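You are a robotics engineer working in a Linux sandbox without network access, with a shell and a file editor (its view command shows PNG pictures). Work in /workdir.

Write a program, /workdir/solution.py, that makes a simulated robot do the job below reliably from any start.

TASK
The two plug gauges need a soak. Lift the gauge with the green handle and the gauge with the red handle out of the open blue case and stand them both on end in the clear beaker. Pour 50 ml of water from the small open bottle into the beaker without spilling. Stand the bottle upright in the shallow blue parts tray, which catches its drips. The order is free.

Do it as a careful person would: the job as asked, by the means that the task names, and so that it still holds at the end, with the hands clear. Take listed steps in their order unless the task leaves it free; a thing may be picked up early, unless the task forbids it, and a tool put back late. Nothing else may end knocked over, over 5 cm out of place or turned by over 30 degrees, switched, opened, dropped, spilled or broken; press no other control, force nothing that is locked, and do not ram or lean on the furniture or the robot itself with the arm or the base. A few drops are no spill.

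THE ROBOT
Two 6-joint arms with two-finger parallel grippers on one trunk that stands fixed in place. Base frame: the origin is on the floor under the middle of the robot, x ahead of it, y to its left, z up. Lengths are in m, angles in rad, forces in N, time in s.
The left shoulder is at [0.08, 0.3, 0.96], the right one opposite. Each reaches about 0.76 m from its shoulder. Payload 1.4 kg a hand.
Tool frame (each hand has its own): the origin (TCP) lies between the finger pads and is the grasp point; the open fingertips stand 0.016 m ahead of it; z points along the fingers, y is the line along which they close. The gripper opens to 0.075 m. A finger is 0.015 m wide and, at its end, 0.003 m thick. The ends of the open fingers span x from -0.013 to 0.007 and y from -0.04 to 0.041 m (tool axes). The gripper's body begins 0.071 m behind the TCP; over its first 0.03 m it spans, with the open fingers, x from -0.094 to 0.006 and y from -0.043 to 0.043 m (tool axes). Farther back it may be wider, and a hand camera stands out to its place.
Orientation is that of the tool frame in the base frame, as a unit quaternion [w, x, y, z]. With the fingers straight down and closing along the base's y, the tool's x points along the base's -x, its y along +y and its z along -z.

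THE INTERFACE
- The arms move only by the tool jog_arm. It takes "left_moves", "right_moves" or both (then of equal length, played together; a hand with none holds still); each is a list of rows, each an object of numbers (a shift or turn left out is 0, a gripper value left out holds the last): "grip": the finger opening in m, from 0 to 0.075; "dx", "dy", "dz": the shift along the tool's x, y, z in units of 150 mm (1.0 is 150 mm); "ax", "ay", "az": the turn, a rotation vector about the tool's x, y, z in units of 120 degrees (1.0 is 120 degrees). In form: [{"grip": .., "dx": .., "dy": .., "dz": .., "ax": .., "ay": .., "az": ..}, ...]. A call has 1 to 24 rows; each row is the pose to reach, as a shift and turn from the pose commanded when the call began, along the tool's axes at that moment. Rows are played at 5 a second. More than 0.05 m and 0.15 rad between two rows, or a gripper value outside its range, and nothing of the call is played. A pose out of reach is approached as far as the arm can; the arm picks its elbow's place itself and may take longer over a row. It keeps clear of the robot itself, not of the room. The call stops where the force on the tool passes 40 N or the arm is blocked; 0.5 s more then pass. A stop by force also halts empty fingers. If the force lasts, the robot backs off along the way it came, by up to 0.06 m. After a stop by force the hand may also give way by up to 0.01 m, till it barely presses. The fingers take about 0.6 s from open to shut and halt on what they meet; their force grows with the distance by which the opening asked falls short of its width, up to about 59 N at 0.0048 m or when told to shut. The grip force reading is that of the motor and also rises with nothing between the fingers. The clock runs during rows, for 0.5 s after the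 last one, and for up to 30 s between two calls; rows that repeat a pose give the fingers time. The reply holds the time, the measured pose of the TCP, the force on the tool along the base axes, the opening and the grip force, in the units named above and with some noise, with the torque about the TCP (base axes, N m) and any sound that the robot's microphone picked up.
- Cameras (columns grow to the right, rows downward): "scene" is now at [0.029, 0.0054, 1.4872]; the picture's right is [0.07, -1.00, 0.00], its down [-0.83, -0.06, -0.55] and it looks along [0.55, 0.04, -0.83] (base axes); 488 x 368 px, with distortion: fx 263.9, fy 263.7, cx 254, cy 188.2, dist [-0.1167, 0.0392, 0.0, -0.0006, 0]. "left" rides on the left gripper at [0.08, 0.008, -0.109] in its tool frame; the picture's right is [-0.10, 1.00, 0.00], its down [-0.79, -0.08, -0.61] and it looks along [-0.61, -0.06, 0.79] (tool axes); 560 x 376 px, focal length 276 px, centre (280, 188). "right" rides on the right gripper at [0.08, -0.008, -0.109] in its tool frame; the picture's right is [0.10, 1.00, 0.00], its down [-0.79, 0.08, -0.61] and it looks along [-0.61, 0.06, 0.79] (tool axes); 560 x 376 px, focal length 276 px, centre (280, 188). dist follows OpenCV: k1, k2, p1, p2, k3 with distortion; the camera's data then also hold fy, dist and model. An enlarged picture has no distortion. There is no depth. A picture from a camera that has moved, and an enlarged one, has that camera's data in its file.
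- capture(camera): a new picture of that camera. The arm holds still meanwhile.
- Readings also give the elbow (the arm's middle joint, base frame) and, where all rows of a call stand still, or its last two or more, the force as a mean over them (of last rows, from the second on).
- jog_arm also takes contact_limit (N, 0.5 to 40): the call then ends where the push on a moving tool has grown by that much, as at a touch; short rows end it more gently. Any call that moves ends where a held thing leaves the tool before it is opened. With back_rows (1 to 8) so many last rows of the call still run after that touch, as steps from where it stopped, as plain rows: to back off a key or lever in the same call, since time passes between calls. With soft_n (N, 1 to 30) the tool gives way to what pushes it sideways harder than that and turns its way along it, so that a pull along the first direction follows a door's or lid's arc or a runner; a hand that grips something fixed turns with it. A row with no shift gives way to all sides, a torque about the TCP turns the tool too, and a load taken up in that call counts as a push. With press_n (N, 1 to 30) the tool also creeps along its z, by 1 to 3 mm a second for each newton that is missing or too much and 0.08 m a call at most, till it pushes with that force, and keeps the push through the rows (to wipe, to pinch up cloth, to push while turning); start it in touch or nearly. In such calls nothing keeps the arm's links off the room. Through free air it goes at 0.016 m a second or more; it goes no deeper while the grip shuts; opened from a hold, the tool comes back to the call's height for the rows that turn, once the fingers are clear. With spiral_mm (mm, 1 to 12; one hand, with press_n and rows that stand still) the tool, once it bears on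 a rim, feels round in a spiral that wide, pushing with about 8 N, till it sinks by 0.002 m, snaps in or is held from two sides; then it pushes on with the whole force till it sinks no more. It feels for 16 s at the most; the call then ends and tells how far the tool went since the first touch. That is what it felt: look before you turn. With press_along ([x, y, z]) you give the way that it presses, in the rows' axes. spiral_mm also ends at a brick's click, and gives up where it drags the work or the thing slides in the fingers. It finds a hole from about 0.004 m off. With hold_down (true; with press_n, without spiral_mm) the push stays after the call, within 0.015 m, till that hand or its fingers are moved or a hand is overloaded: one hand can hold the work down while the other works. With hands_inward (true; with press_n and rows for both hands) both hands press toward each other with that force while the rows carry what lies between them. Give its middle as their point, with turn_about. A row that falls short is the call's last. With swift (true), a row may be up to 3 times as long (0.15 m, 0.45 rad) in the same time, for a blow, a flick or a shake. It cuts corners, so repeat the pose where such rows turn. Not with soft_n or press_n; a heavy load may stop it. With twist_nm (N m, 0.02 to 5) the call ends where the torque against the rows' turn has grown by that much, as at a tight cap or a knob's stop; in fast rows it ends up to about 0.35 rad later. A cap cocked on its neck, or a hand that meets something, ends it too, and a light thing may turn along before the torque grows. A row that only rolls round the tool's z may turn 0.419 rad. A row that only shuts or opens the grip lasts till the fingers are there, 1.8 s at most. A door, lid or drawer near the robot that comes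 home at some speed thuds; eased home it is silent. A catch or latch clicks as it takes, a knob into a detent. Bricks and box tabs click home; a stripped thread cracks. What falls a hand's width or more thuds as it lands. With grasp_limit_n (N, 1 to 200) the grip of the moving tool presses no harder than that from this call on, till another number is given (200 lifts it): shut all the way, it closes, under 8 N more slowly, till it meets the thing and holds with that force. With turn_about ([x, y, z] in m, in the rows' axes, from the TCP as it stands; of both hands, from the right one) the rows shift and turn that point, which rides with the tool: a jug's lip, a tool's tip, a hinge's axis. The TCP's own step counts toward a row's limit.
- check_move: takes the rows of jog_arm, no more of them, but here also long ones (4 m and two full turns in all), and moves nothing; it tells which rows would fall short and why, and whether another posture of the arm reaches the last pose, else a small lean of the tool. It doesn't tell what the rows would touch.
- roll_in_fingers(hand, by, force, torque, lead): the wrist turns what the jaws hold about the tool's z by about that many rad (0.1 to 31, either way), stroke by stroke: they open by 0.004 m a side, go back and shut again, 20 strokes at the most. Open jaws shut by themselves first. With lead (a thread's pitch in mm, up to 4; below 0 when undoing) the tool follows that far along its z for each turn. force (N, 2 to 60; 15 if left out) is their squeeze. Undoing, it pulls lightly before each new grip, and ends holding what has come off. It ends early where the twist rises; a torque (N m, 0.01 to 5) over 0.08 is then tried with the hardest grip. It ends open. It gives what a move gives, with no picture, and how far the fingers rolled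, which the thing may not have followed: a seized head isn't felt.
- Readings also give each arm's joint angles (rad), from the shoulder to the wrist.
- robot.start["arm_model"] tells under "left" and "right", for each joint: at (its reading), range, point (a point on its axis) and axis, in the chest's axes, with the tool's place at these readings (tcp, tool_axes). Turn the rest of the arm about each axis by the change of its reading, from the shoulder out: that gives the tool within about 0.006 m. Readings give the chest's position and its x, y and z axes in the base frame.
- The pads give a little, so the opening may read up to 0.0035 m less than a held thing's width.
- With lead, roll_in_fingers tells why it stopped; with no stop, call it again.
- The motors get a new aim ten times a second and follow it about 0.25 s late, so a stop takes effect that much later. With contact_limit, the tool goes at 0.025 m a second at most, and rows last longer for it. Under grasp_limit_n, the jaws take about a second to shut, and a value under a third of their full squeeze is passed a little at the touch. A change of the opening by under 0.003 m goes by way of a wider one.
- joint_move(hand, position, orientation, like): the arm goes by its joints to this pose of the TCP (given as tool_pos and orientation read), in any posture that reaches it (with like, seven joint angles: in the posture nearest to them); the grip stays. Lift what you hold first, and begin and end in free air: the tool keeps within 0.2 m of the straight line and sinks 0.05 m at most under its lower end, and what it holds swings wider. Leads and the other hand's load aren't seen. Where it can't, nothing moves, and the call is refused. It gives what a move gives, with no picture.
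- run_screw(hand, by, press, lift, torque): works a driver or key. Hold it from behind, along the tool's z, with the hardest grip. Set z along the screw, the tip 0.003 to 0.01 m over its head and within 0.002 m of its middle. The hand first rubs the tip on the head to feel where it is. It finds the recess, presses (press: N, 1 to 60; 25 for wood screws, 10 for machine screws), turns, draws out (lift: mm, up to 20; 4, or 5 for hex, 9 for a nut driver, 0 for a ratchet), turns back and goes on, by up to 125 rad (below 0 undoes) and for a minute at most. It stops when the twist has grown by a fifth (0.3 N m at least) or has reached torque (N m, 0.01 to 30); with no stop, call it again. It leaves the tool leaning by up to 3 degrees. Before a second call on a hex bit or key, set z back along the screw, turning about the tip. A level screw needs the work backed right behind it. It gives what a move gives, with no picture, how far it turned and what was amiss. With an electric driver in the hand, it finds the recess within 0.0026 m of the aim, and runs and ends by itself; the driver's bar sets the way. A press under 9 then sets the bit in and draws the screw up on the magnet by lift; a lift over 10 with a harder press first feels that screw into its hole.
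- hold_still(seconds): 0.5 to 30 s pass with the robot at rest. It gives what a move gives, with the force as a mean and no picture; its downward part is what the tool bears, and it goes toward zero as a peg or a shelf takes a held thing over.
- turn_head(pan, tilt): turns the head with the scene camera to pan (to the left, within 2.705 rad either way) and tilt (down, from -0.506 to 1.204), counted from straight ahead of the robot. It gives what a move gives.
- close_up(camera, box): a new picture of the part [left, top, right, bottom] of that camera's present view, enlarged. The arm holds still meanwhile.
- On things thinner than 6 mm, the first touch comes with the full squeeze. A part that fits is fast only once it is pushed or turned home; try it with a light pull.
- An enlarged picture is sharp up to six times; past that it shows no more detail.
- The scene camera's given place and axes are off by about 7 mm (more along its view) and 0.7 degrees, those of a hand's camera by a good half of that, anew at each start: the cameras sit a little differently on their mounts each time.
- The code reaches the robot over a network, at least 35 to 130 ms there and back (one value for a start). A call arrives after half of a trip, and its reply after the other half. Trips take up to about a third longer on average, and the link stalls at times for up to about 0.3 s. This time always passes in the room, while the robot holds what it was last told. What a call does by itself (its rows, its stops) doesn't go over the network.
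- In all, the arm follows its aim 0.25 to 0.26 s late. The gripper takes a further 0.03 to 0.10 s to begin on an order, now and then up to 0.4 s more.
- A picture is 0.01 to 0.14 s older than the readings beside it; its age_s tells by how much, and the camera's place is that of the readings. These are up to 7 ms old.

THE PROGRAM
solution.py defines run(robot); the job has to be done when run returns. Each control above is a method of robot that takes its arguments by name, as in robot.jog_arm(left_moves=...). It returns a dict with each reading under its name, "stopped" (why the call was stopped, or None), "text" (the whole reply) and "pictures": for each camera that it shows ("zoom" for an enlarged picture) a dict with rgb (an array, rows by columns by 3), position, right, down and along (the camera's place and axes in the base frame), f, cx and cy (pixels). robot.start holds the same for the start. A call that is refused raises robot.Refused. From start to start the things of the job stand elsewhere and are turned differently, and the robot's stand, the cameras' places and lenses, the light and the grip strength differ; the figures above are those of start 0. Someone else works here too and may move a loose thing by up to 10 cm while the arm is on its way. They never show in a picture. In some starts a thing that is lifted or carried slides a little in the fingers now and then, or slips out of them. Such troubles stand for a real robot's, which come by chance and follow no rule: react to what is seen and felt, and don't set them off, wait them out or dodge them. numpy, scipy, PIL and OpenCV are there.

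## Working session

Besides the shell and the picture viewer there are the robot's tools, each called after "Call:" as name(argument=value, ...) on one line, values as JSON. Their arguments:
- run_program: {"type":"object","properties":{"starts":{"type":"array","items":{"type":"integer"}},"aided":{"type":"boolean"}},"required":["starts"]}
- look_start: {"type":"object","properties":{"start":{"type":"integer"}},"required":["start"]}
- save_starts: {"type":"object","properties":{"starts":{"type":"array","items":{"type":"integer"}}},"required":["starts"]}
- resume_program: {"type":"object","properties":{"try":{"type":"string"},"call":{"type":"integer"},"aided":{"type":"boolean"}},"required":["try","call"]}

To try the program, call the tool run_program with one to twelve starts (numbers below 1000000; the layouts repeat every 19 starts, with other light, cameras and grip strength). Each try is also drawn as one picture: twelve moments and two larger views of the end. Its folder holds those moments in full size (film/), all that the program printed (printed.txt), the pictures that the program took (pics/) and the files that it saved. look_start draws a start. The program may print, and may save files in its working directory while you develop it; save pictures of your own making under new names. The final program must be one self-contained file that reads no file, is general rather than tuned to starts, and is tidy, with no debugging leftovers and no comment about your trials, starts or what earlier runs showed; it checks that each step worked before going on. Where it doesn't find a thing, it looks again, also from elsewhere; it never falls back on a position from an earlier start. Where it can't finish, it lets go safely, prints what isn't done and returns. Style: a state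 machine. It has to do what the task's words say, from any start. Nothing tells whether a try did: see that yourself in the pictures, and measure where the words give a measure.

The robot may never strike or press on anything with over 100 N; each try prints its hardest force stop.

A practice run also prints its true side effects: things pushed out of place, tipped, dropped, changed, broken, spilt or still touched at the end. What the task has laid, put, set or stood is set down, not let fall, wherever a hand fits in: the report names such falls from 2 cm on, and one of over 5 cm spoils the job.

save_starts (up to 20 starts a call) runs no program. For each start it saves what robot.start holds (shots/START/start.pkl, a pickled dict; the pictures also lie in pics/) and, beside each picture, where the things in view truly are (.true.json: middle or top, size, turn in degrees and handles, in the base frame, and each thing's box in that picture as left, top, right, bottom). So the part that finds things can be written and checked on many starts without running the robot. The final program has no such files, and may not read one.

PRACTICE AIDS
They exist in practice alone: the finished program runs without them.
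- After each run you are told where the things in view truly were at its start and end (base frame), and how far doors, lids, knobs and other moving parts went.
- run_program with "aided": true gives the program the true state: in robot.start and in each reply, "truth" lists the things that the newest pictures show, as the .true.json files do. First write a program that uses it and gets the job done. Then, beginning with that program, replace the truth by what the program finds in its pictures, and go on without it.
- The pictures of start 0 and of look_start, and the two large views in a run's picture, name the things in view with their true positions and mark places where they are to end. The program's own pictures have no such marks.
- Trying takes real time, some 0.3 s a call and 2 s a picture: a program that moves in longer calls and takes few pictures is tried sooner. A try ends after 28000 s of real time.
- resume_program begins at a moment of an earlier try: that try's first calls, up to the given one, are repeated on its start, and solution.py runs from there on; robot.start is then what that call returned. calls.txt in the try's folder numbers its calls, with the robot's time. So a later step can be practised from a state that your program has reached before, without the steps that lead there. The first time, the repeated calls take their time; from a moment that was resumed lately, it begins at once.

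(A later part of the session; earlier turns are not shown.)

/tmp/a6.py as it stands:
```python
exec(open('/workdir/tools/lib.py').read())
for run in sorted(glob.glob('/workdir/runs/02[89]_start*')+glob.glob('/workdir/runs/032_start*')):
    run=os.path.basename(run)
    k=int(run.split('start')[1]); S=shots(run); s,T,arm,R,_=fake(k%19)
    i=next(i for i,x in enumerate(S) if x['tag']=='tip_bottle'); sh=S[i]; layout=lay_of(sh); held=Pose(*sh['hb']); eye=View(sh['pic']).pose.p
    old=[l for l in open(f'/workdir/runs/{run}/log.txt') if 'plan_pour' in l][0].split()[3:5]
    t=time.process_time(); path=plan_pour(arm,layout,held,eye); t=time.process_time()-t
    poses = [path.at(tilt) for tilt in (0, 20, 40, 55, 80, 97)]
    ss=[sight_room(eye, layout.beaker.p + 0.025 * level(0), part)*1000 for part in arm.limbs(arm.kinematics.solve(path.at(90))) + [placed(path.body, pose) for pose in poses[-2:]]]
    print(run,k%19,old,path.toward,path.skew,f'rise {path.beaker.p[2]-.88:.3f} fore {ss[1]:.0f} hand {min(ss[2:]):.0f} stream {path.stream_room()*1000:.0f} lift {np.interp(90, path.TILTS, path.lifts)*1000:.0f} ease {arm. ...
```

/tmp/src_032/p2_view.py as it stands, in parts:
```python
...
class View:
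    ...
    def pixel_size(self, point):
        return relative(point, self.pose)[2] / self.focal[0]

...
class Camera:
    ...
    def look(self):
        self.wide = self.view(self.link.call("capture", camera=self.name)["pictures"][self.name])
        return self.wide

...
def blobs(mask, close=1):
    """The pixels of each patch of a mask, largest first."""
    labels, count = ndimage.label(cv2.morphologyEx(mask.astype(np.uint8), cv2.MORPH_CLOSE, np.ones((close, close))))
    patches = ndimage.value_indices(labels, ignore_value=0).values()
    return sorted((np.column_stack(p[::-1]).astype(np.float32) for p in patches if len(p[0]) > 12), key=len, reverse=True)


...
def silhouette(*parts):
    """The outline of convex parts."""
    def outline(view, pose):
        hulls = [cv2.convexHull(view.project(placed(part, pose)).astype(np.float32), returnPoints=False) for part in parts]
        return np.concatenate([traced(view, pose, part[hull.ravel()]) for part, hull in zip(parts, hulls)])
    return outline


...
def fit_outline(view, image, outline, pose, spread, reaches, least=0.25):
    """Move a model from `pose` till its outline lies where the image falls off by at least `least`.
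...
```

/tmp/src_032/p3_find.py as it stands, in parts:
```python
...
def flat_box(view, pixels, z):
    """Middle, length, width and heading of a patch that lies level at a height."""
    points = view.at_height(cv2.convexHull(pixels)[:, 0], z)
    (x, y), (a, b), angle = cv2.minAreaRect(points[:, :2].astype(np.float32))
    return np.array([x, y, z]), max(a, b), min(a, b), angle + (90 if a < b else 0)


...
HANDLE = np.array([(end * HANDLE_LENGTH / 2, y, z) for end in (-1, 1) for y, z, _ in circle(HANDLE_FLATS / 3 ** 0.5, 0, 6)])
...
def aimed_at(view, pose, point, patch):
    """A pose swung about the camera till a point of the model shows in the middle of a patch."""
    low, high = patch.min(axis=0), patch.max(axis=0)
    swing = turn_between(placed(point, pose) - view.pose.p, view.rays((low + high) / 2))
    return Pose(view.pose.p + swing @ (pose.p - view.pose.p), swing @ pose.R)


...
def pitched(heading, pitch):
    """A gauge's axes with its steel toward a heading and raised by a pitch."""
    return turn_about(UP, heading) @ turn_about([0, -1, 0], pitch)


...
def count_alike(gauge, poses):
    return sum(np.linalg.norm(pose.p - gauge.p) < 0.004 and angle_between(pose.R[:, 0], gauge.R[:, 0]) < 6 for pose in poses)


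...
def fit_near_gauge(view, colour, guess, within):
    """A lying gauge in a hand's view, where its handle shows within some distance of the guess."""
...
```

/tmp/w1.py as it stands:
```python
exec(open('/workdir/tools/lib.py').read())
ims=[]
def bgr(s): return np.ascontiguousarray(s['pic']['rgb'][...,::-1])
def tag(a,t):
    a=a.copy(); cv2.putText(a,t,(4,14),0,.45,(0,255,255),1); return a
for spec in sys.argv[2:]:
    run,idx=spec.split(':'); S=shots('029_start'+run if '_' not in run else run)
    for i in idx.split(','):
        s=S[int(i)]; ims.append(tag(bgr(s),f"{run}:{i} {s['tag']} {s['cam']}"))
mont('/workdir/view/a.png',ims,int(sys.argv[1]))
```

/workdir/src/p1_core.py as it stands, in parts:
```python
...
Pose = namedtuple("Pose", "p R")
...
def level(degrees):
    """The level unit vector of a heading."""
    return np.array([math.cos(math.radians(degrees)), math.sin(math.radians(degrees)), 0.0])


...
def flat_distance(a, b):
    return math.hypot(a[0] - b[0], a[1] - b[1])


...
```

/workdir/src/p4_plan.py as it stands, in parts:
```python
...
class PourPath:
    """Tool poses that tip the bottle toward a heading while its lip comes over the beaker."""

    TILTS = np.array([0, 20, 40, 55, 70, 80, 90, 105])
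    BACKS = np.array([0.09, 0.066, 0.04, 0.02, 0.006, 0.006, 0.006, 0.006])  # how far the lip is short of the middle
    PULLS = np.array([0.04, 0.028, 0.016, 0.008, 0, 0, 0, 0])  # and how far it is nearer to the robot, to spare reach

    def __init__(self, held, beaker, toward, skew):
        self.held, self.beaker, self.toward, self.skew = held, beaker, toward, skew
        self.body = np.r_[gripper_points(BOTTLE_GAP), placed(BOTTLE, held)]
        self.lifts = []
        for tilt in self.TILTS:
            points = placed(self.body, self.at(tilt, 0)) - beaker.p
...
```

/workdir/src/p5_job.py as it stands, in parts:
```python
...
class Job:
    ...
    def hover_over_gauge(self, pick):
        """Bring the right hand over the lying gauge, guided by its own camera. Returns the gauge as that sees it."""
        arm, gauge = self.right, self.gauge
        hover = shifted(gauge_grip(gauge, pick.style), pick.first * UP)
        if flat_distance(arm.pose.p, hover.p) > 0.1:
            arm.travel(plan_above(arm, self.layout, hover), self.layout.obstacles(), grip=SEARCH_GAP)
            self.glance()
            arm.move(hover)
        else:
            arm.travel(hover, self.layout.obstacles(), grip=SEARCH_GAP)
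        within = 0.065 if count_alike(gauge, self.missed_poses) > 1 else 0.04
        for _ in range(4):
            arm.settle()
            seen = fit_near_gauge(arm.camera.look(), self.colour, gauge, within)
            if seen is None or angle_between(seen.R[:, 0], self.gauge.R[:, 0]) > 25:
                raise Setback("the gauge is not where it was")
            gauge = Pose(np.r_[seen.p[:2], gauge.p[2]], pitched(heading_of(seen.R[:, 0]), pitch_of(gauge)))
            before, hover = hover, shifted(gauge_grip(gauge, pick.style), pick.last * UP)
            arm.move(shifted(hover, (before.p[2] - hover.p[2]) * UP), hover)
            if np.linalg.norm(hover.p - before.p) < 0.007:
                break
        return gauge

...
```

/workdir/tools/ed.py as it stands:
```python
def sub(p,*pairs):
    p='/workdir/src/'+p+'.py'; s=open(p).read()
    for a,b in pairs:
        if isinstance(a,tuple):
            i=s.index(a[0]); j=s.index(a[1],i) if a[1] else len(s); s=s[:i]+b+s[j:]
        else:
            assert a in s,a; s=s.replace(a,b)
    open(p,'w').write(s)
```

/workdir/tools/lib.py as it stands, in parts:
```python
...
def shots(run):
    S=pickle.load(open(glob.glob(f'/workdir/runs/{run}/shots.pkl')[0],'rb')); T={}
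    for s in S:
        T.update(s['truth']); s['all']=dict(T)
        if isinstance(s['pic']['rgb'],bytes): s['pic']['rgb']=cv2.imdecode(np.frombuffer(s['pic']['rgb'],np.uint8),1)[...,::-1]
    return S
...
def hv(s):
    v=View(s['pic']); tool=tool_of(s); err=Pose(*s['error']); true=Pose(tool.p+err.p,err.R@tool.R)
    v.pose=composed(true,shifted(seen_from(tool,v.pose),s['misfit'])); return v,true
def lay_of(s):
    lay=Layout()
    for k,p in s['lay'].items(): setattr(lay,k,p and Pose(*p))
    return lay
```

View /workdir/view/a.png

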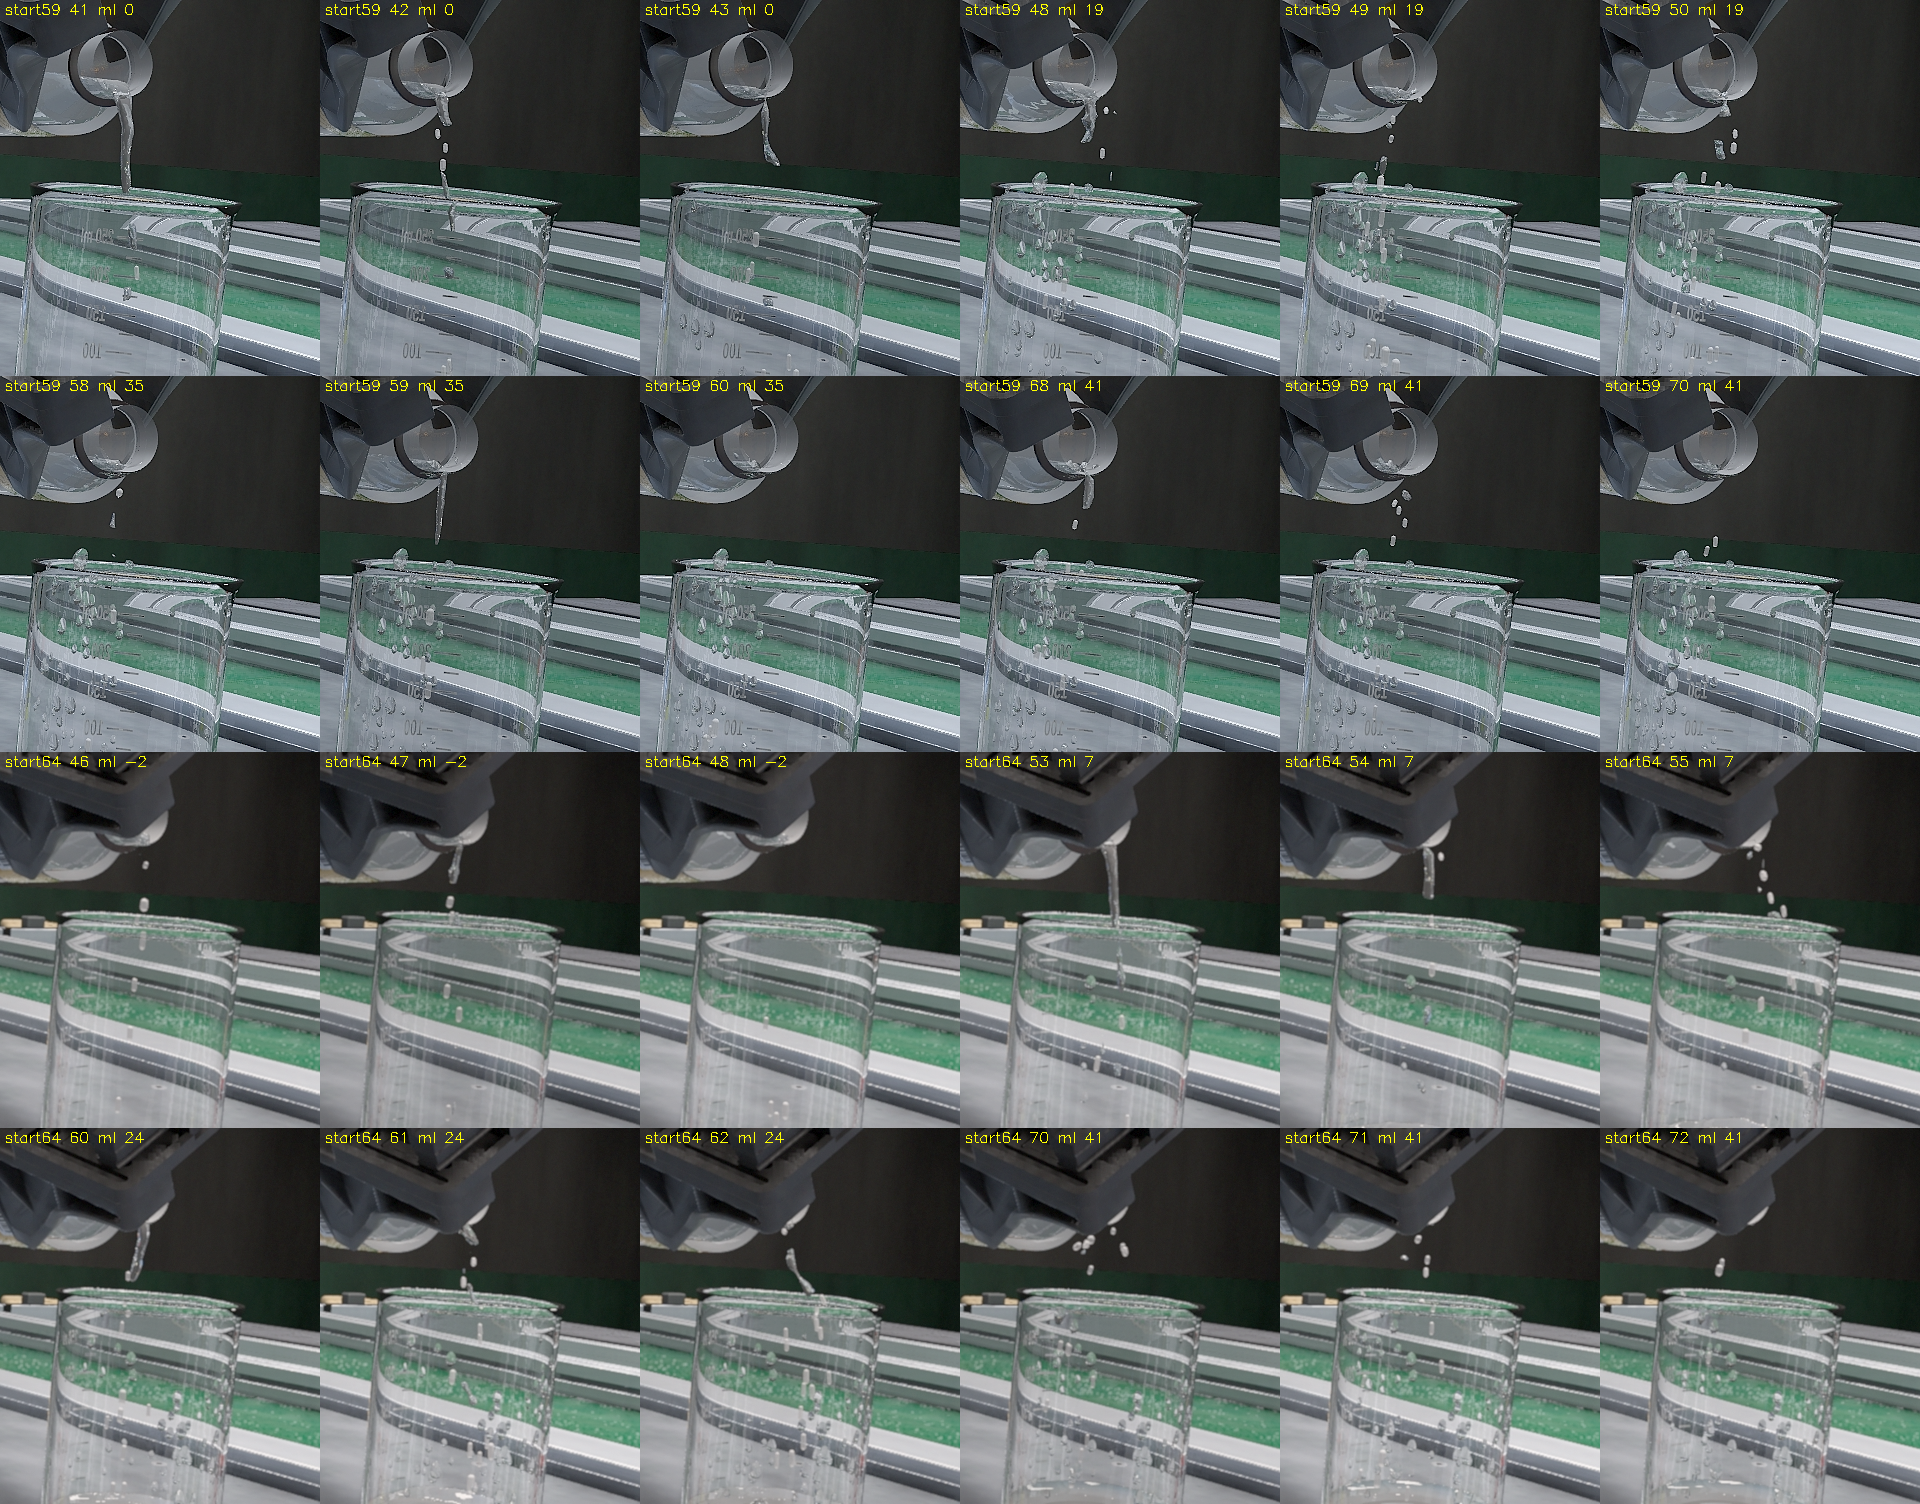

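```bash
cd /workdir && cat > /tmp/e4.py <<'E'
exec(open('/workdir/tools/ed.py').read())
sub('p4_plan',('''np.array([0.09, 0.066, 0.04, 0.02, 0.006, 0.006, 0.006, 0.006])  # how far the lip is short of the middle''','''np.array([0.09, 0.066, 0.04, 0.02, 0, -0.003, -0.003, -0.003])  # how far the lip is short of the middle'''))
E
python /tmp/e4.py; sed -i "s#glob.glob('/workdir/runs/02\[89\]_start\*')+##" /tmp/a6.py; time python /tmp/a6.py
```

```text
032_start44 6 ['-105', '30'] -110 30 rise 0.000 fore 15 hand 12 stream 16 lift 26 ease 1.00 t 8.9
032_start46 8 ['-100', '30'] -100 30 rise 0.000 fore 11 hand 6 stream 15 lift 25 ease 1.00 t 9.8
032_start53 15 ['-110', '38'] -115 38 rise 0.000 fore 26 hand 11 stream 22 lift 25 ease 1.00 t 8.1
032_start54 16 ['-110', '45'] -115 45 rise 0.000 fore 11 hand 15 stream 11 lift 30 ease 0.80 t 8.0
032_start56 18 ['-105', '45'] -110 45 rise 0.000 fore 13 hand 11 stream 20 lift 28 ease 1.00 t 8.0
032_start57 0 ['-110', '38'] -115 38 rise 0.000 fore 20 hand 14 stream 17 lift 25 ease 0.92 t 7.5
032_start58 1 ['-95', '30'] -100 30 rise 0.000 fore 18 hand 9 stream 17 lift 25 ease 1.00 t 8.9
032_start59 2 ['-105', '30'] -115 30 rise 0.000 fore 32 hand 11 stream 33 lift 25 ease 1.00 t 8.5
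032_start60 3 ['-95', '30'] -95 30 rise 0.000 fore 16 hand 4 stream 18 lift 25 ease 1.00 t 9.9
032_start61 4 ['-100', '60'] -110 53 rise 0.000 fore 1 hand 15 stream 16 lift 29 ease 0.37 t 8.1
032_start62 5 ['-90', '30'] -90 30 rise 0.000 fore 27 hand 11 stream 18 lift 25 ease 1.00 t 8.6
032_start64 7 ['-105', '30'] -110 30 rise 0.000 fore 26 hand 15 stream 18 lift 25 ease 1.00 t 7.4
real	1m59.846s
user	1m58.618s
sys	0m0.984s
```

```bash
cd /workdir && python /tmp/w1.py 3 032_start58:109,110,111; grep -n "def fit_near_gauge" -A32 src/p3_find.py; grep -n "def fit_lying_gauge" -A22 src/p3_find.py; sed -n '/== grip_gauge stand the green/,/== lay_gauge/p' runs/032_start58/log.txt | tail -12 | cut -c1-170
```

```text
318:def fit_near_gauge(view, colour, guess, within):
319-    """A lying gauge in a hand's view, where its handle shows within some distance of the guess."""
320-    paint, size, fits = view.paint(colour), view.pixel_size(guess.p), []
321-    for patch in blobs(paint > 0.5, 3):
322-        middle, length, width, yaw = flat_box(view, patch, guess.p[2])
323-        if 2e-4 < len(patch) * size ** 2 < 2e-3 and flat_distance(middle, guess.p) < within:
324-            yaw += 180 * (level(yaw) @ guess.R[:, 0] < 0)
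325-            pose = aimed_at(view, Pose(guess.p, pitched(yaw, pitch_of(guess))), np.zeros(3), patch)
326-            fits.append(fit_outline(view, paint, silhouette(HANDLE), pose, (0.015, 0.015, 0.015, 0.2, 0.04, 0.1), (14, 8, 4, 3)))
327-    return best_of(fits, 0.6)
328-
329-
330-def fit_fingertips(views, gaps, tool):
331-    """The tool's pose as the fingertips show it in two views that differ only in the gap."""
332-    tips = [np.array([(x, side * (gap / 2 + y), z - TIP_ROUNDING) for z, edge, thick in FINGER[:4]
333-                      for x in (edge, FINGER_BACK) for y in (0, thick)]) for side in (-1, 1) for gap in gaps]
334-
335-    def outline(view, pose):
336-        marks = silhouette(*tips)(view, pose)
337-        return marks[marks[:, 2] > -0.02]
338-    change = views[0].shade() - views[1].shade()
339-    change = np.abs(change - np.median(change))
340-    guesses = [shifted(tool, tool.R @ (x, y, 0)) for x in (-0.006, 0, 0.006) for y in (-0.005, 0, 0.005)]
341-    return best_of((fit_outline(views[0], change, outline, guess, (0.005, 0.005, 0.005, 0, 0, 0), (10, 6, 3, 2), 0.15)
342-                    for guess in guesses), 0.4)
343-
344-
345-def fit_held_gauge(view, colour, guess):
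346-    paint = view.paint(colour)
347-    return max((fit_outline(view, paint, silhouette(HANDLE), shifted(guess, slid * guess.R[:, 0]),
348-                            (0.006, 0, 0.001, 0, 0.02, 0), (16, 8, 4, 3)) for slid in (0, 0.008, -0.008)), key=lambda fit: fit.share)
349-
350-
174:def fit_lying_gauge(view, colour, guess, screens):
175-    """Fit the part of a lying gauge's handle that the screening obstacles leave in sight."""
176-    def in_sight(pose):
177-        marks = silhouette(HANDLE)(view, pose)
178-        sights = placed(marks[:, :3], pose)[:, None] + np.outer(np.arange(0.004, 0.06, 0.002), unit(view.pose.p - pose.p))
179-        return marks, screens.distances(sights).min(axis=1) > 0.001
180-
181-    pose, share = fit_outline(view, view.paint(colour), lambda _, pose: np.compress(*in_sight(pose)[::-1], axis=0), guess,
182-                              (0.01, 0.01, 0, 0.3, 0, 0.1), (16, 8, 4, 3, 3))
183-    return Fit(Pose(pose.p, pitched(heading_of(pose.R[:, 0]), pitch_of(guess))), share * math.sqrt(in_sight(pose)[1].mean()))
184-
185-
186-def off_rim(case, gauge):
187-    """How far a gauge is from lying on the rim of the case."""
188-    x, y, z = np.abs(relative(placed(GAUGE_AXIS, gauge), case)).T
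189-    beside = np.maximum(x - CASE_SIZE[0] / 2, y - CASE_SIZE[1] / 2) + CASE_WALL / 2
190-    return np.hypot(beside, z - CASE_SIZE[2] - HANDLE_FLATS / 2).min()
191-
192-
193-def leaning_poses(view, flat, case, base):
194-    """The poses that look like that of a flat gauge, but have one end on a base and lean on the case's rim."""
195-    poses = [min((rested(view, way, sign * pitch, base) for pitch in range(14, 36, 2)), key=lambda pose: off_rim(case, pose))
196-             for way in both_ways(flat) for sign in (1, -1)]
[148 460s] creep off [0.7 0.3 2.2] lag [-1.1 -2.1 -2.1] elbow 1.42
[151 460s] cross_sights shares [np.float64(0.38), np.float64(0.71)] discord 0.7 lean [-1.1  1.6]
[151 460s] sight_gauge 50/34 by 3.5 error [-18.4   7.9   9.1] [ 9.3  2.5 -0.4] est-true [ 2.1 -0.2 -1.7]
[151 466s] creep off [-0.4 -0.2 -0.8] lag [-2.5 -3.2 -3. ] elbow 1.61
[151 468s] set_gap right 0.0187 short [-2.  -2.8 -3.3] beaker [0.4603 0.065 ]
[151 472s] == survey stand the green gauge
[154 483s] fit_standing_bottle [0.4203 0.2122] 0.50
[155 483s] find_standing_gauge red foot [ 9.7 10.1  4. ] top [ 9.7 10.1 84. ] lean 0 est-true [ 1.   1.1 -0. ] true tilt 90 z [0.884, 0.964] at [8.7 9. ]
[155 483s] find_standing_gauge green foot [ -0.9 -10.    4. ] top [ -0.9 -10.   84. ] lean 0 est-true [ 3.4  0.1 -0. ] true tilt 90 z [0.884, 0.964] at [ -4.3 -10. ]
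[155 483s] inspect_beaker ml 48.9 case [ 0.512 -0.14 ] tray [0.422 0.203] bottle [0.42  0.212] beaker [0.445 0.067]
[155 483s] == finish look round
[155 483s] side left 2.388387818605676
```

View /workdir/view/a.png

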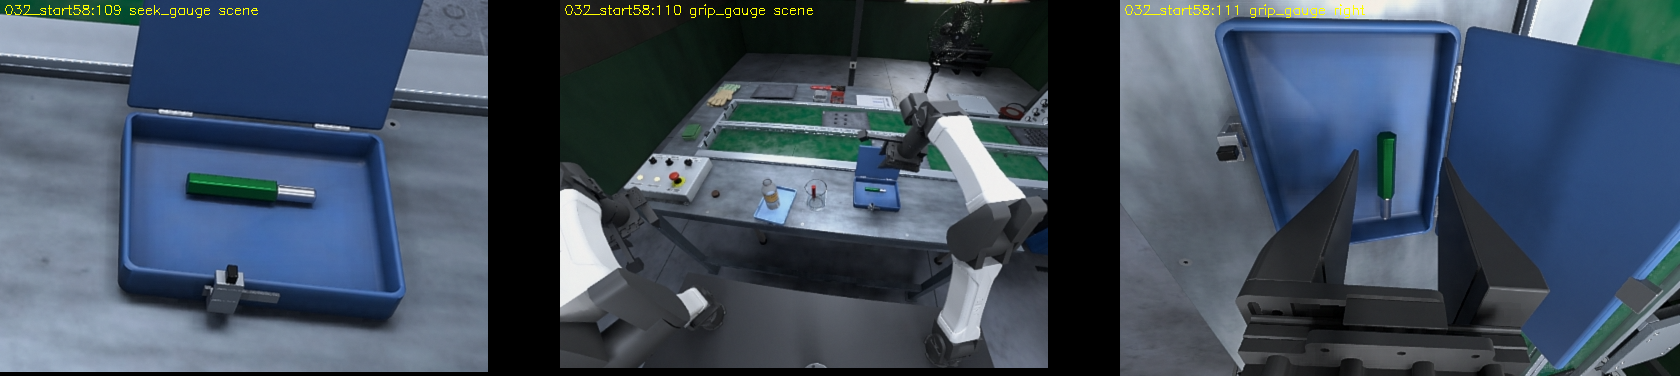

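```bash
cd /workdir && cat > /tmp/a11.py <<'E'
exec(open('/workdir/tools/lib.py').read())
for run in sorted(glob.glob('/workdir/runs/032_start*')):
    run=os.path.basename(run); S=shots(run); out=[]
    for i,s in enumerate(S):
        if s['tag']=='grip_gauge' and s['cam']=='right' and s['hg'] is None and S[i-1]['cam']=='scene' and S[i-1]['tag']=='grip_gauge':
            view,tool=hv(s); lay=lay_of(s); c=s['colour']
            g=Pose(np.r_[lay.case.p[:2]+[(-.028,.022)[c=='green'],.012],.8895],pitched(-90,0))
            paint,size=view.paint(c),view.pixel_size(g.p)
            for patch in blobs(paint>.5,3):
                middle,l,w,yaw=flat_box(view,patch,g.p[2])
                if 2e-4<len(patch)*size**2<2e-3 and flat_distance(middle,g.p)<.08:
                    yaw += 180 * (level(yaw) @ g.R[:, 0] < 0)
                    pose = aimed_at(view, Pose(g.p, pitched(yaw, 0)), np.zeros(3), patch)
                    f=fit_outline(view, paint, silhouette(HANDLE), pose, (0.015, 0.015, 0.015, 0.2, 0.04, 0.1), (14, 8, 4, 3))
                    out.append(f'{i} {c} {np.round((middle-g.p)[:2]*1000)} {f.share:.2f}')
    print(run,out)
E
python /tmp/a11.py
```

```text
032_start44 ['73 red [-7. -3.] 0.97', '122 green [-4. 28.] 0.99']
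032_start46 ['71 red [-2. -4.] 0.97', '99 green [-2. -5.] 1.00']
032_start53 ['78 red [-16.   8.] 0.97', '128 green [-11.  14.] 0.94']
032_start54 ['77 red [-22.  29.] 0.89', '88 red [ -6. -33.] 0.94', '130 green [-16.  -4.] 0.82']
032_start56 ['86 red [-5. -5.] 0.95', '119 green [-5. -9.] 0.96']
032_start57 ['75 red [-13.   2.] 0.96', '107 green [-12.   2.] 0.97']
032_start58 ['78 red [ 0. -7.] 0.97', '111 green [  8. -41.] 0.99', '119 green [ 10. -39.] 0.89']
032_start59 ['80 red [-16.  -6.] 0.95', '112 green [-17.  -4.] 0.88']
032_start60 ['71 red [13.  6.] 0.90', '103 green [12. -0.] 0.96']
032_start61 ['87 red [-16.   5.] 0.96']
032_start62 ['76 red [-2.  9.] 0.95', '108 green [1. 7.] 0.99']
032_start64 ['94 red [8. 2.] 0.96', '126 green [9. 0.] 0.99']
```

```bash
cd /workdir && cat > /tmp/e5.py <<'E'
exec(open('/workdir/tools/ed.py').read())
sub('p5_job',("""        within = 0.065 if count_alike(gauge, self.missed_poses) > 1 else 0.04
""",""),("fit_near_gauge(arm.camera.look(), self.colour, gauge, within)","fit_near_gauge(arm.camera.look(), self.colour, gauge, 0.065)"))
E
python /tmp/e5.py; sed -n 1,288p src/p3_find.py
```

```text
# ------------------------------------------------------------------------------------------------------------ things

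def corners(size, pose=Pose(np.zeros(3), np.eye(3))):
    return placed(np.array(list(itertools.product((-0.5, 0.5), repeat=3))) * size, pose)


def rounded_plate(length, width, radius, faces):
    rim = circle(1, 0, 16) @ turn_about(UP, 180 / 16)
    rim = radius * rim + np.sign(rim) * [length / 2 - radius, width / 2 - radius, 0]
    return np.concatenate([rim + z * UP for z in faces])


def standing(point, yaw=0.0, z=BENCH_Z):
    return Pose(np.array([point[0], point[1], z]), turn_about(UP, yaw))


def on_bench(point, area=WORK_AREA):
    return all(low < value < high for value, (low, high) in zip(point, area))


def flat_box(view, pixels, z):
    """Middle, length, width and heading of a patch that lies level at a height."""
    points = view.at_height(cv2.convexHull(pixels)[:, 0], z)
    (x, y), (a, b), angle = cv2.minAreaRect(points[:, :2].astype(np.float32))
    return np.array([x, y, z]), max(a, b), min(a, b), angle + (90 if a < b else 0)


def at_bench_height(view, pose, height):
    """A pose stood on the bench so that a point at some height over its foot stays where the view shows it."""
    return standing(view.at_height(view.project(pose.p + height * UP), BENCH_Z + height), heading_of(pose.R[:, 0]))


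def best_fit(fits):
    return max(fits, key=lambda fit: fit.share, default=Fit(None, 0.0))


def best_of(fits, least):
    """The pose of the best fit, or None if even that is poor."""
    best = best_fit(fits)
    return best.pose if best.share >= least else None


# Models. The bottle, the beaker, the tray and the case have their origin in the middle of their foot, with z up; x points
# to the case's hinge and the beaker's spout. A gauge has its origin in the middle of its handle, with x toward the steel.
TRAY = corners(TRAY_SIZE) + [0, 0, TRAY_SIZE[2] / 2]
CASE_BOX = Pose(np.array([0, 0, CASE_SIZE[2] / 2]), np.eye(3))
CASE_LID = Pose(np.array([0.087, 0, 0.091]), turn_about([0, 1, 0], LID_OPEN - 90))
CASE_SHAPE = (rounded_plate(0.126, 0.163, 0.0085, (0.001, 0.027)) + [0.001, 0, 0],
              placed(rounded_plate(0.125, 0.162, 0.006, (-0.002, 0.002)) @ turn_about([0, -1, 0], 90), CASE_LID) - 0.004 * UP)
HANDLE = np.array([(end * HANDLE_LENGTH / 2, y, z) for end in (-1, 1) for y, z, _ in circle(HANDLE_FLATS / 3 ** 0.5, 0, 6)])
GAUGE = np.array([(x, y, z) for x in np.linspace(0, GAUGE_LENGTH, 11) - HANDLE_LENGTH / 2
                  for y, z, _ in circle(HANDLE_RADIUS if x < HANDLE_LENGTH / 2 else STEEL_RADIUS, 0, 6)])
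GAUGE_JOINT, GAUGE_FOOT = np.array([HANDLE_LENGTH / 2, 0, 0]), np.array([GAUGE_LENGTH - HANDLE_LENGTH / 2, 0, 0])
GAUGE_AXIS = np.linspace(-GAUGE_JOINT, GAUGE_FOOT, 60)


def find_tray(view, case):
    red, green, blue = cv2.split(np.log(cv2.GaussianBlur(view.rgb, (0, 0), 0.6) + 8))
    light = green - np.median(green)
    tint = np.clip(np.minimum.reduce([(green - red) / 0.12 - 0.35, (blue - green) / 0.05 + 2.5, light / 0.3 + 1]), 0, 1)
    fits = []
    for patch in blobs(tint > 0.5, 3):
        middle, length, width, yaw = flat_box(view, patch, BENCH_Z + TRAY_SIZE[2] / 2)
        if on_bench(middle) and 0.1 < length < 0.2 and 0.07 < width < 0.15 and flat_distance(middle, case.p) > 0.1:
            fits += [fit_outline(view, tint, silhouette(TRAY), standing(middle, yaw + extra), (0.02, 0.02, 0, 0, 0, 0.3), (6, 3))
                     for extra in (0, 90)]
    return best_of(fits, 0.55)


def fit_case(view, guess):
    paint, outline = view.paint("case"), silhouette(*CASE_SHAPE)
    pose = fit_outline(view, paint, outline, guess, (0.02, 0.02, 0.008, 0, 0, 0.2), (12, 6, 3, 2)).pose
    return at_bench_height(view, pose, 0.012)


def find_case(view):
    """The pose in which the open case best covers a patch of its colour; None if it covers none well."""
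    def cover(pose, patch):
        covered = view.mask(*(placed(part, pose) for part in CASE_SHAPE))
        return Fit(pose, 2 * covered[tuple(patch.T.astype(int)[::-1])].sum() / (covered.sum() + len(patch)))

    fits = []
    for patch in blobs(ndimage.binary_fill_holes(view.paint("case") > 0.5), 3)[:3]:
        middle = view.at_height(patch.mean(axis=0), BENCH_Z + 0.052)
        if on_bench(middle) and len(patch) * view.pixel_size(middle) ** 2 > 0.012:
            guesses = [cover(standing(middle - 0.045 * level(yaw), yaw), patch) for yaw in range(0, 360, 20)]
            fits += [cover(fit_case(view, guess.pose), patch) for guess in sorted(guesses, key=lambda fit: fit.share)[-3:]]
    return best_of(fits, 0.75)


def label_outline(view, pose):
    """The outline of the side of the bottle's label that faces the camera."""
    eye = relative(view.pose.p, pose)
    half = math.degrees(math.acos(min(BOTTLE_RADIUS / math.hypot(*eye[:2]), 0.9)))
    arc = np.array([BOTTLE_RADIUS * level(heading_of(eye) + a) for a in np.linspace(-half, half, 25)])
    return traced(view, pose, np.r_[arc + LABEL_SPAN[0] * UP, arc[::-1] + LABEL_SPAN[1] * UP])


def spot_bottles(view):
    """Places where a label's colour shows in a wide view."""
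    patches = blobs(view.paint("faint label") > 0.5, 5)
    places = [(view.at_height(p.mean(axis=0), BENCH_Z + np.mean(LABEL_SPAN)), len(p)) for p in patches]
    return [standing(p + 0.01 * unit(p * [1, 1, 0])) for p, area in places if on_bench(p) and area * view.pixel_size(p) ** 2 > 2e-4]


def fit_standing_bottle(view, guess):
    return fit_outline(view, view.paint("faint label"), label_outline, guess, (0.02, 0.02, 0, 0, 0, 0), (24, 12, 6, 3))


def aimed_at(view, pose, point, patch):
    """A pose swung about the camera till a point of the model shows in the middle of a patch."""
    low, high = patch.min(axis=0), patch.max(axis=0)
    swing = turn_between(placed(point, pose) - view.pose.p, view.rays((low + high) / 2))
    return Pose(view.pose.p + swing @ (pose.p - view.pose.p), swing @ pose.R)


def fit_near_bottle(view, guess, within):
    """The bottle in a hand's view, where its label shows within some distance of the guess."""
    paint, middle = view.paint("label"), np.array([0, 0, np.mean(LABEL_SPAN)])
    size = view.pixel_size(placed(middle, guess))
    guesses = [aimed_at(view, guess, middle, patch) for patch in blobs(paint > 0.5, 5) if len(patch) * size ** 2 > 4e-4]
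    return best_of((fit_outline(view, paint, label_outline, g, (0.02, 0.02, 0.02, 0.015, 0.015, 0), (16, 10, 6, 3))
                    for g in guesses if np.linalg.norm(g.p - guess.p) < within), 0.45)


def fit_held_bottle(view, guess, slides):
    paint, spread = view.paint("label"), (0.003, 0.003, 0.012, 0, 0, 0)
    return best_fit(fit_outline(view, paint, label_outline, shifted(guess, -slid * guess.R[:, 2]), spread, (20, 10, 5, 3))
                    for slid in slides)


def both_ways(gauge):
    return gauge, Pose(gauge.p, gauge.R @ turn_about(UP, 180))


def steel_shows(view, gauge):
    """Whether the streaks of the shiny steel show at the end where a pose has it, rather than at the other."""
    strip = np.stack(np.meshgrid(np.linspace(0.007, 0.019, 7), np.linspace(-0.007, 0.007, 15), [0]), axis=-1)[:, :, 0]
    shades = [view.sample(view.shade(), placed(GAUGE_JOINT + strip, way)) for way in both_ways(gauge)]
    here, there = (np.median(np.abs(np.diff(shade, 2, axis=0)).mean(axis=0)) for shade in shades)
    return here > there


def pitched(heading, pitch):
    """A gauge's axes with its steel toward a heading and raised by a pitch."""
    return turn_about(UP, heading) @ turn_about([0, -1, 0], pitch)


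def pitch_of(gauge):
    return 90 - angle_between(gauge.R[:, 0], UP)


def rested(view, gauge, pitch, base):
    """A gauge that shows along the same line in a view from above, but has a pitch and its lowest point at a height."""
    normal = np.cross(gauge.p - view.pose.p, gauge.R[:, 0])
    swing = math.acos(np.clip(-normal[2] * math.tan(math.radians(pitch)) / math.hypot(*normal[:2]), -1, 1))
    R = pitched(heading_of(normal) + math.degrees(swing), pitch)
    return Pose(view.at_height(view.project(gauge.p), base - (GAUGE @ R.T)[:, 2].min()), R)


def spot_gauges(view, colour):
    """Poses of the patches that could be a gauge's handle lying down, whole or cut in two by something in front."""
    def small(patches):
        boxes = [(patch, *flat_box(view, patch, BENCH_Z + 0.01)) for patch in patches]
        return [(patch, length, Pose(middle, turn_about(UP, yaw))) for patch, middle, length, width, yaw in boxes
                if on_bench(middle, GAUGE_AREA) and length < 0.085 and width < 0.032]
    found = small(blobs(view.paint(colour) > 0.5, 2))
    found += small(np.concatenate([a[0], b[0]]) for a, b in itertools.combinations(found[:3], 2))
    return [pose for _, length, pose in found if length > 0.025]


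def fit_lying_gauge(view, colour, guess, screens):
    """Fit the part of a lying gauge's handle that the screening obstacles leave in sight."""
    def in_sight(pose):
        marks = silhouette(HANDLE)(view, pose)
        sights = placed(marks[:, :3], pose)[:, None] + np.outer(np.arange(0.004, 0.06, 0.002), unit(view.pose.p - pose.p))
        return marks, screens.distances(sights).min(axis=1) > 0.001

    pose, share = fit_outline(view, view.paint(colour), lambda _, pose: np.compress(*in_sight(pose)[::-1], axis=0), guess,
                              (0.01, 0.01, 0, 0.3, 0, 0.1), (16, 8, 4, 3, 3))
    return Fit(Pose(pose.p, pitched(heading_of(pose.R[:, 0]), pitch_of(guess))), share * math.sqrt(in_sight(pose)[1].mean()))


def off_rim(case, gauge):
    """How far a gauge is from lying on the rim of the case."""
    x, y, z = np.abs(relative(placed(GAUGE_AXIS, gauge), case)).T
    beside = np.maximum(x - CASE_SIZE[0] / 2, y - CASE_SIZE[1] / 2) + CASE_WALL / 2
    return np.hypot(beside, z - CASE_SIZE[2] - HANDLE_FLATS / 2).min()


def leaning_poses(view, flat, case, base):
    """The poses that look like that of a flat gauge, but have one end on a base and lean on the case's rim."""
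    poses = [min((rested(view, way, sign * pitch, base) for pitch in range(14, 36, 2)), key=lambda pose: off_rim(case, pose))
             for way in both_ways(flat) for sign in (1, -1)]
    return [pose for pose in poses if off_rim(case, pose) < 0.006]


def count_alike(gauge, poses):
    return sum(np.linalg.norm(pose.p - gauge.p) < 0.004 and angle_between(pose.R[:, 0], gauge.R[:, 0]) < 6 for pose in poses)


def find_resting_gauge(view, colour, layout, missed):
    """A gauge that lies flat or leans on the case's rim; a pose at which it has been missed counts as less likely."""
    def cuts(gauge, radius):
        return screens.clearance(placed(GAUGE_AXIS, gauge)) < radius

    screens = layout.obstacles("bench", "beaker", "tray")
    flat, share = best_fit(fit_lying_gauge(view, colour, rested(view, guess, 0, layout.support_z(guess.p)), screens)
                           for guess in spot_gauges(view, colour))
    if share < 0.45:
        return None
    flat = max(both_ways(flat), key=lambda way: steel_shows(view, way))
    fits = [Fit(flat, share + 0.1 - 0.25 * cuts(flat, 0.0005))]
    for guess in leaning_poses(view, flat, layout.case, layout.support_z(flat.p)):
        pose, share = fit_lying_gauge(view, colour, guess, screens)
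        share -= 10 * off_rim(layout.case, pose) + 0.25 * cuts(pose, 0.003)
        fits.append(Fit(pose, share * steel_shows(view, pose)))
    return max(fits, key=lambda fit: fit.share - 0.12 * count_alike(fit.pose, missed)).pose


def band_outline(band, arc=180):
    """The outline of a level band, within some degrees of its side that is far from the camera."""
    inner, outer, height = band

    def outline(view, pose):
        marks = np.concatenate([traced(view, pose, circle(radius, height, 120), 60) * [1, 1, 1, side, side]
                                for radius, side in ((inner, -1), (outer, 1))])
        away = unit(-relative(view.pose.p, pose)[:2])
        return marks[marks[:, :2] @ away >= np.hypot(*marks[:, :2].T) * math.cos(math.radians(arc))]
    return outline


def rim_outline(width):
    """The outline of the dark line of some width that runs along the beaker's rim and spout."""
    spout = SPOUT_LENGTH * np.clip(1 - np.abs((np.arange(0, 360, 3) + 180) % 360 - 180) / SPOUT_ARC, 0, 1) ** 1.5
    line = circle(np.mean(RIM[:2]) + spout, RIM[2], 120)

    def outline(view, pose):
        marks = traced(view, pose, line, 60)
        across = width / 2 * marks[:, 3:] @ view.pose.R[:, :2].T @ pose.R
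        return np.concatenate([np.c_[marks[:, :3] + side * across, side * marks[:, 3:]] for side in (-1, 1)])
    return outline


def ring_scores(view, band, places, widest=0.008):
    """How well a dark band shows where `places` puts the points of a beaker, for each of its many choices."""
    inner, outer, height = band
    size = view.pixel_size(np.median(places(height * UP[None]), axis=0)[0])
    dark = cv2.GaussianBlur(view.dark_lines(widest / size), (0, 0), 0.0009 / size)
    on, *off = (view.sample(dark, places(circle((inner + outer) / 2 + beside, height))).mean(axis=1)
                for beside in (0, -0.007, 0.007))
    return on - np.mean(off, axis=0)


def spot_beakers(view):
    """The likeliest places of the beaker in a wide view: it shows as a dark ring in its foot and a dark rim."""
    grid = np.stack(np.meshgrid(*(np.arange(*span, 0.003) for span in WORK_AREA), [BENCH_Z]), axis=-1).reshape(-1, 3)
    scores = ring_scores(view, FOOT_RING, lambda points: grid[:, None] + points)
    grid, scores = grid[np.argsort(scores)[-1500:]], np.sort(scores)[-1500:]
    scores += ring_scores(view, RIM, lambda points: grid[:, None] + points)
    places = []
    for place in grid[np.argsort(-scores)]:
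        if len(places) < 3 and all(flat_distance(place, other) > 0.03 for other in places):
            places.append(place)
    return [standing(place) for place in places]


def refit_rim(view, guess):
    """The beaker as its rim shows it from afar, from a close guess."""
    outline = rim_outline(RIM[1] - RIM[0])
    pose, share = fit_outline(view, -view.shade(), outline, guess, (0.008, 0.008, 0.008, 0, 0, 0.3), (7, 4, 3), 0.12)
    return Fit(at_bench_height(view, pose, RIM[2]), share)


def fit_rim(view, guess):
    place = fit_outline(view, -view.shade(), band_outline(RIM), guess, (0.01, 0.01, 0, 0, 0, 0), (14, 7), 0.12).pose.p
    return best_fit(refit_rim(view, standing(place, yaw)) for yaw in range(0, 360, 30))


def refraction(view, beaker):
    """How far the beaker's foot ring seems to shift, away from the camera, for each ml of water."""
    sight = unit(beaker.p - view.pose.p)
    sine = math.hypot(*sight[:2])
    slope = math.tan(math.asin(sine)) - math.tan(math.asin(sine / WATER_INDEX))
    return unit(sight * [1, 1, 0]) * slope * 1e-6 / (math.pi * BEAKER_BORE ** 2)
```

```bash
cd /workdir && sed -n '310,317p;349,420p' src/p3_find.py; sed -n '/def carry_gauge/,/def stand_gauge/p' src/p5_job.py; tools/build.sh; awk 'length>130{print FILENAME": "FNR": "length}' src/p[1-5]*.py; python -m pyflakes solution.py 2>&1 | head; python - <<'E'
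import re,collections
s=open('/workdir/solution.py').read()
names=set(re.findall(r'^\s*def (\w+)',s,re.M))|set(re.findall(r'\b([A-Z][A-Z_]{2,})\b',s))
print([n for n in names if len(re.findall(r'\b'+n+r'\b',s))<2])
print(collections.Counter(min(len(l)//10*10,140) for l in s.split('\n') if len(l)>110))
E
```

```text
def fit_near_foot(view, guess):
    """The dry beaker in a hand's view. Seen flatly through the glass, its foot ring seems a little smaller."""
    scale = min(1 - 0.0026 * (angle_between(view.pose.p - guess.p, guess.R[:, 2]) - 43), 1)
    band = np.multiply(FOOT_RING, scale)
    return fit_outline(view, -view.shade(1.0), band_outline(band), guess, (0.015, 0.015, 0.015, 0.05, 0.05, 0), (10, 6, 4, 4), 0.08)




def lower_handle(view, pose):
    marks = silhouette(HANDLE)(view, pose)
    return marks[marks[:, 0] > -0.008]


def spot_held_gauge(bare, view, colour, guess, within):
    """Fit a held gauge in the view of a camera that stands still; the fit says nothing about its distance.

    The gauge shows as a change from the bare view: a coloured handle that ends in lighter steel.
    """
    rays = view.rays(np.dstack(np.meshgrid(*map(np.arange, view.size))))
    before = np.dstack([bare.sample(channel, view.pose.p + rays) for channel in cv2.split(bare.rgb)])
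    change = cv2.GaussianBlur(np.log((view.rgb + 8) / (before + 8)), (0, 0), 1.2)
    change = np.minimum(np.abs(change - np.median(change, axis=(0, 1))).max(axis=2) / 0.3, 1)
    joint, down = placed(GAUGE_JOINT, guess), guess.R[:, 0]
    side, sight = unit(np.cross(down, joint - view.pose.p)), turn_between(UP, joint - view.pose.p)
    shifts = np.array(list(itertools.product(np.arange(-within, within, 0.0008), repeat=2))) @ sight[:, :2].T

    def mean(image, alongs, besides):
        points = [joint + along * down + beside * side for along, beside in itertools.product(alongs, besides)]
        return view.sample(image, shifts[:, None] + points).mean(axis=1)

    handle, steel = (np.linspace(-0.02, -0.004, 4), (-0.005, 0, 0.005)), (np.linspace(0.009, 0.027, 5), (-0.003, 0, 0.003))
    around = (handle[0], (-0.0095, 0.0095)), (steel[0], (-0.0075, 0.0075)), ((0.035, 0.039), steel[1])
    paint, shade = view.paint(colour), view.shade(1.2)
    scores = mean(change, *handle) + mean(change, *steel) - 2 * np.mean([mean(change, *part) for part in around], axis=0)
    scores += mean(paint, *handle) - mean(paint, *steel) + np.clip(mean(shade, *steel) - mean(shade, *handle), 0, 0.7)
    guess = shifted(guess, shifts[np.argmax(scores)])
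    return fit_outline(view, paint * change, lower_handle, guess, (0.004, 0.004, 0.004, 0, 0.07, 0.07), (10, 6, 4, 3))


def cross_sights(views, gauges):
    """The place of a gauge's joint and its direction, from its poses in two views, and how far the views disagree."""
    rays = [unit(placed(GAUGE_JOINT, gauge) - view.pose.p) for view, gauge in zip(views, gauges)]
    across = [np.eye(3) - np.outer(ray, ray) for ray in rays]
    joint = np.linalg.solve(sum(across), sum(part @ view.pose.p for part, view in zip(across, views)))
    way = unit(np.cross(*(np.cross(ray, gauge.R[:, 0]) for ray, gauge in zip(rays, gauges))))
    return joint, way * np.sign(-way[2]), 2 * np.linalg.norm(across[0] @ (joint - views[0].pose.p))


def find_standing_gauge(view, colour, beaker, likely_foot, least):
    """The pose of a gauge that stands in the beaker, upright or leaning on the wall, if `least` of its handle shows."""
    paint = cv2.GaussianBlur(view.paint(colour), (0, 0), 0.003 / view.pixel_size(beaker.p))
    feet = np.concatenate([circle(r, BEAKER_FLOOR + 0.001, 1 + int(r / 0.0003)) for r in np.arange(0, 0.029, 0.002)])
    wall = circle(BEAKER_BORE - HANDLE_RADIUS, 0, 48)
    leaning = np.repeat(feet[::3], len(wall), axis=0)
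    feet, tops = np.r_[feet, leaning], np.r_[feet, np.tile(wall, (len(feet[::3]), 1))]
    tops[:, 2] = feet[:, 2] + np.sqrt(GAUGE_LENGTH ** 2 - ((tops - feet)[:, :2] ** 2).sum(axis=1))
    down = (feet - tops) / GAUGE_LENGTH
    on, off = (view.sample(paint, beaker.p + tops[:, None] + down[:, None] * np.array(marks)[:, None]).mean(axis=1)
               for marks in (np.linspace(0.002, HANDLE_LENGTH - 0.002, 8), [-0.011, HANDLE_LENGTH + 0.011]))
    shown = on - 0.4 * off
    slid = np.hypot(*(feet + tops)[:, :2].T) + 0.005  # a leaning gauge's foot tends to slide to the opposite wall
    odds = np.where(down[:, 2] < -0.9999, 0.015 - np.hypot(*(feet - likely_foot)[:, :2].T), -slid / 2)
    best = np.argmax(shown + 4 * odds)
    if shown[best] < least:
        return None
    return Pose(beaker.p + tops[best] + down[best] * HANDLE_LENGTH / 2, turn_between([1, 0, 0], down[best]))
    def carry_gauge(self):
        arm = self.right
        arm.error = self.error_at_beaker
        plan = self.plan_stand(0.004)
        if plan is None:
            return self.grip_anew
        self.take_gauge_to(plan.high, turn_first=True)
        return self.aim_gauge

    def aim_gauge(self):
        """Bring the gauge exactly over its spot in the beaker."""
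        arm = self.right
        for attempt in range(5):
            self.check_gauge()
            self.sight_gauge(0.015 if attempt else 0.04)
            self.stand = self.plan_stand(0.002)
            if self.stand is None:
                return self.grip_anew
            high, pose = self.stand.high, arm.pose
            if flat_distance(high.p, pose.p) < 0.005 and angle_between(high.R[:, 2], pose.R[:, 2]) < 4:
                self.error_at_beaker = arm.error
                return self.stand_gauge
            arm.creep(shifted(high, 0.005 * UP), high)
        raise Setback("the gauge does not come to rest over its spot")

    def stand_gauge(self):
2040 solution.py
src/p3_find.py: 105: 132
src/p3_find.py: 315: 132
src/p3_find.py: 348: 133
python3.13: No module named pyflakes
['MORPH_BLACKHAT', 'MORPH_CLOSE']
Counter({110: 98, 120: 60, 130: 3})
```

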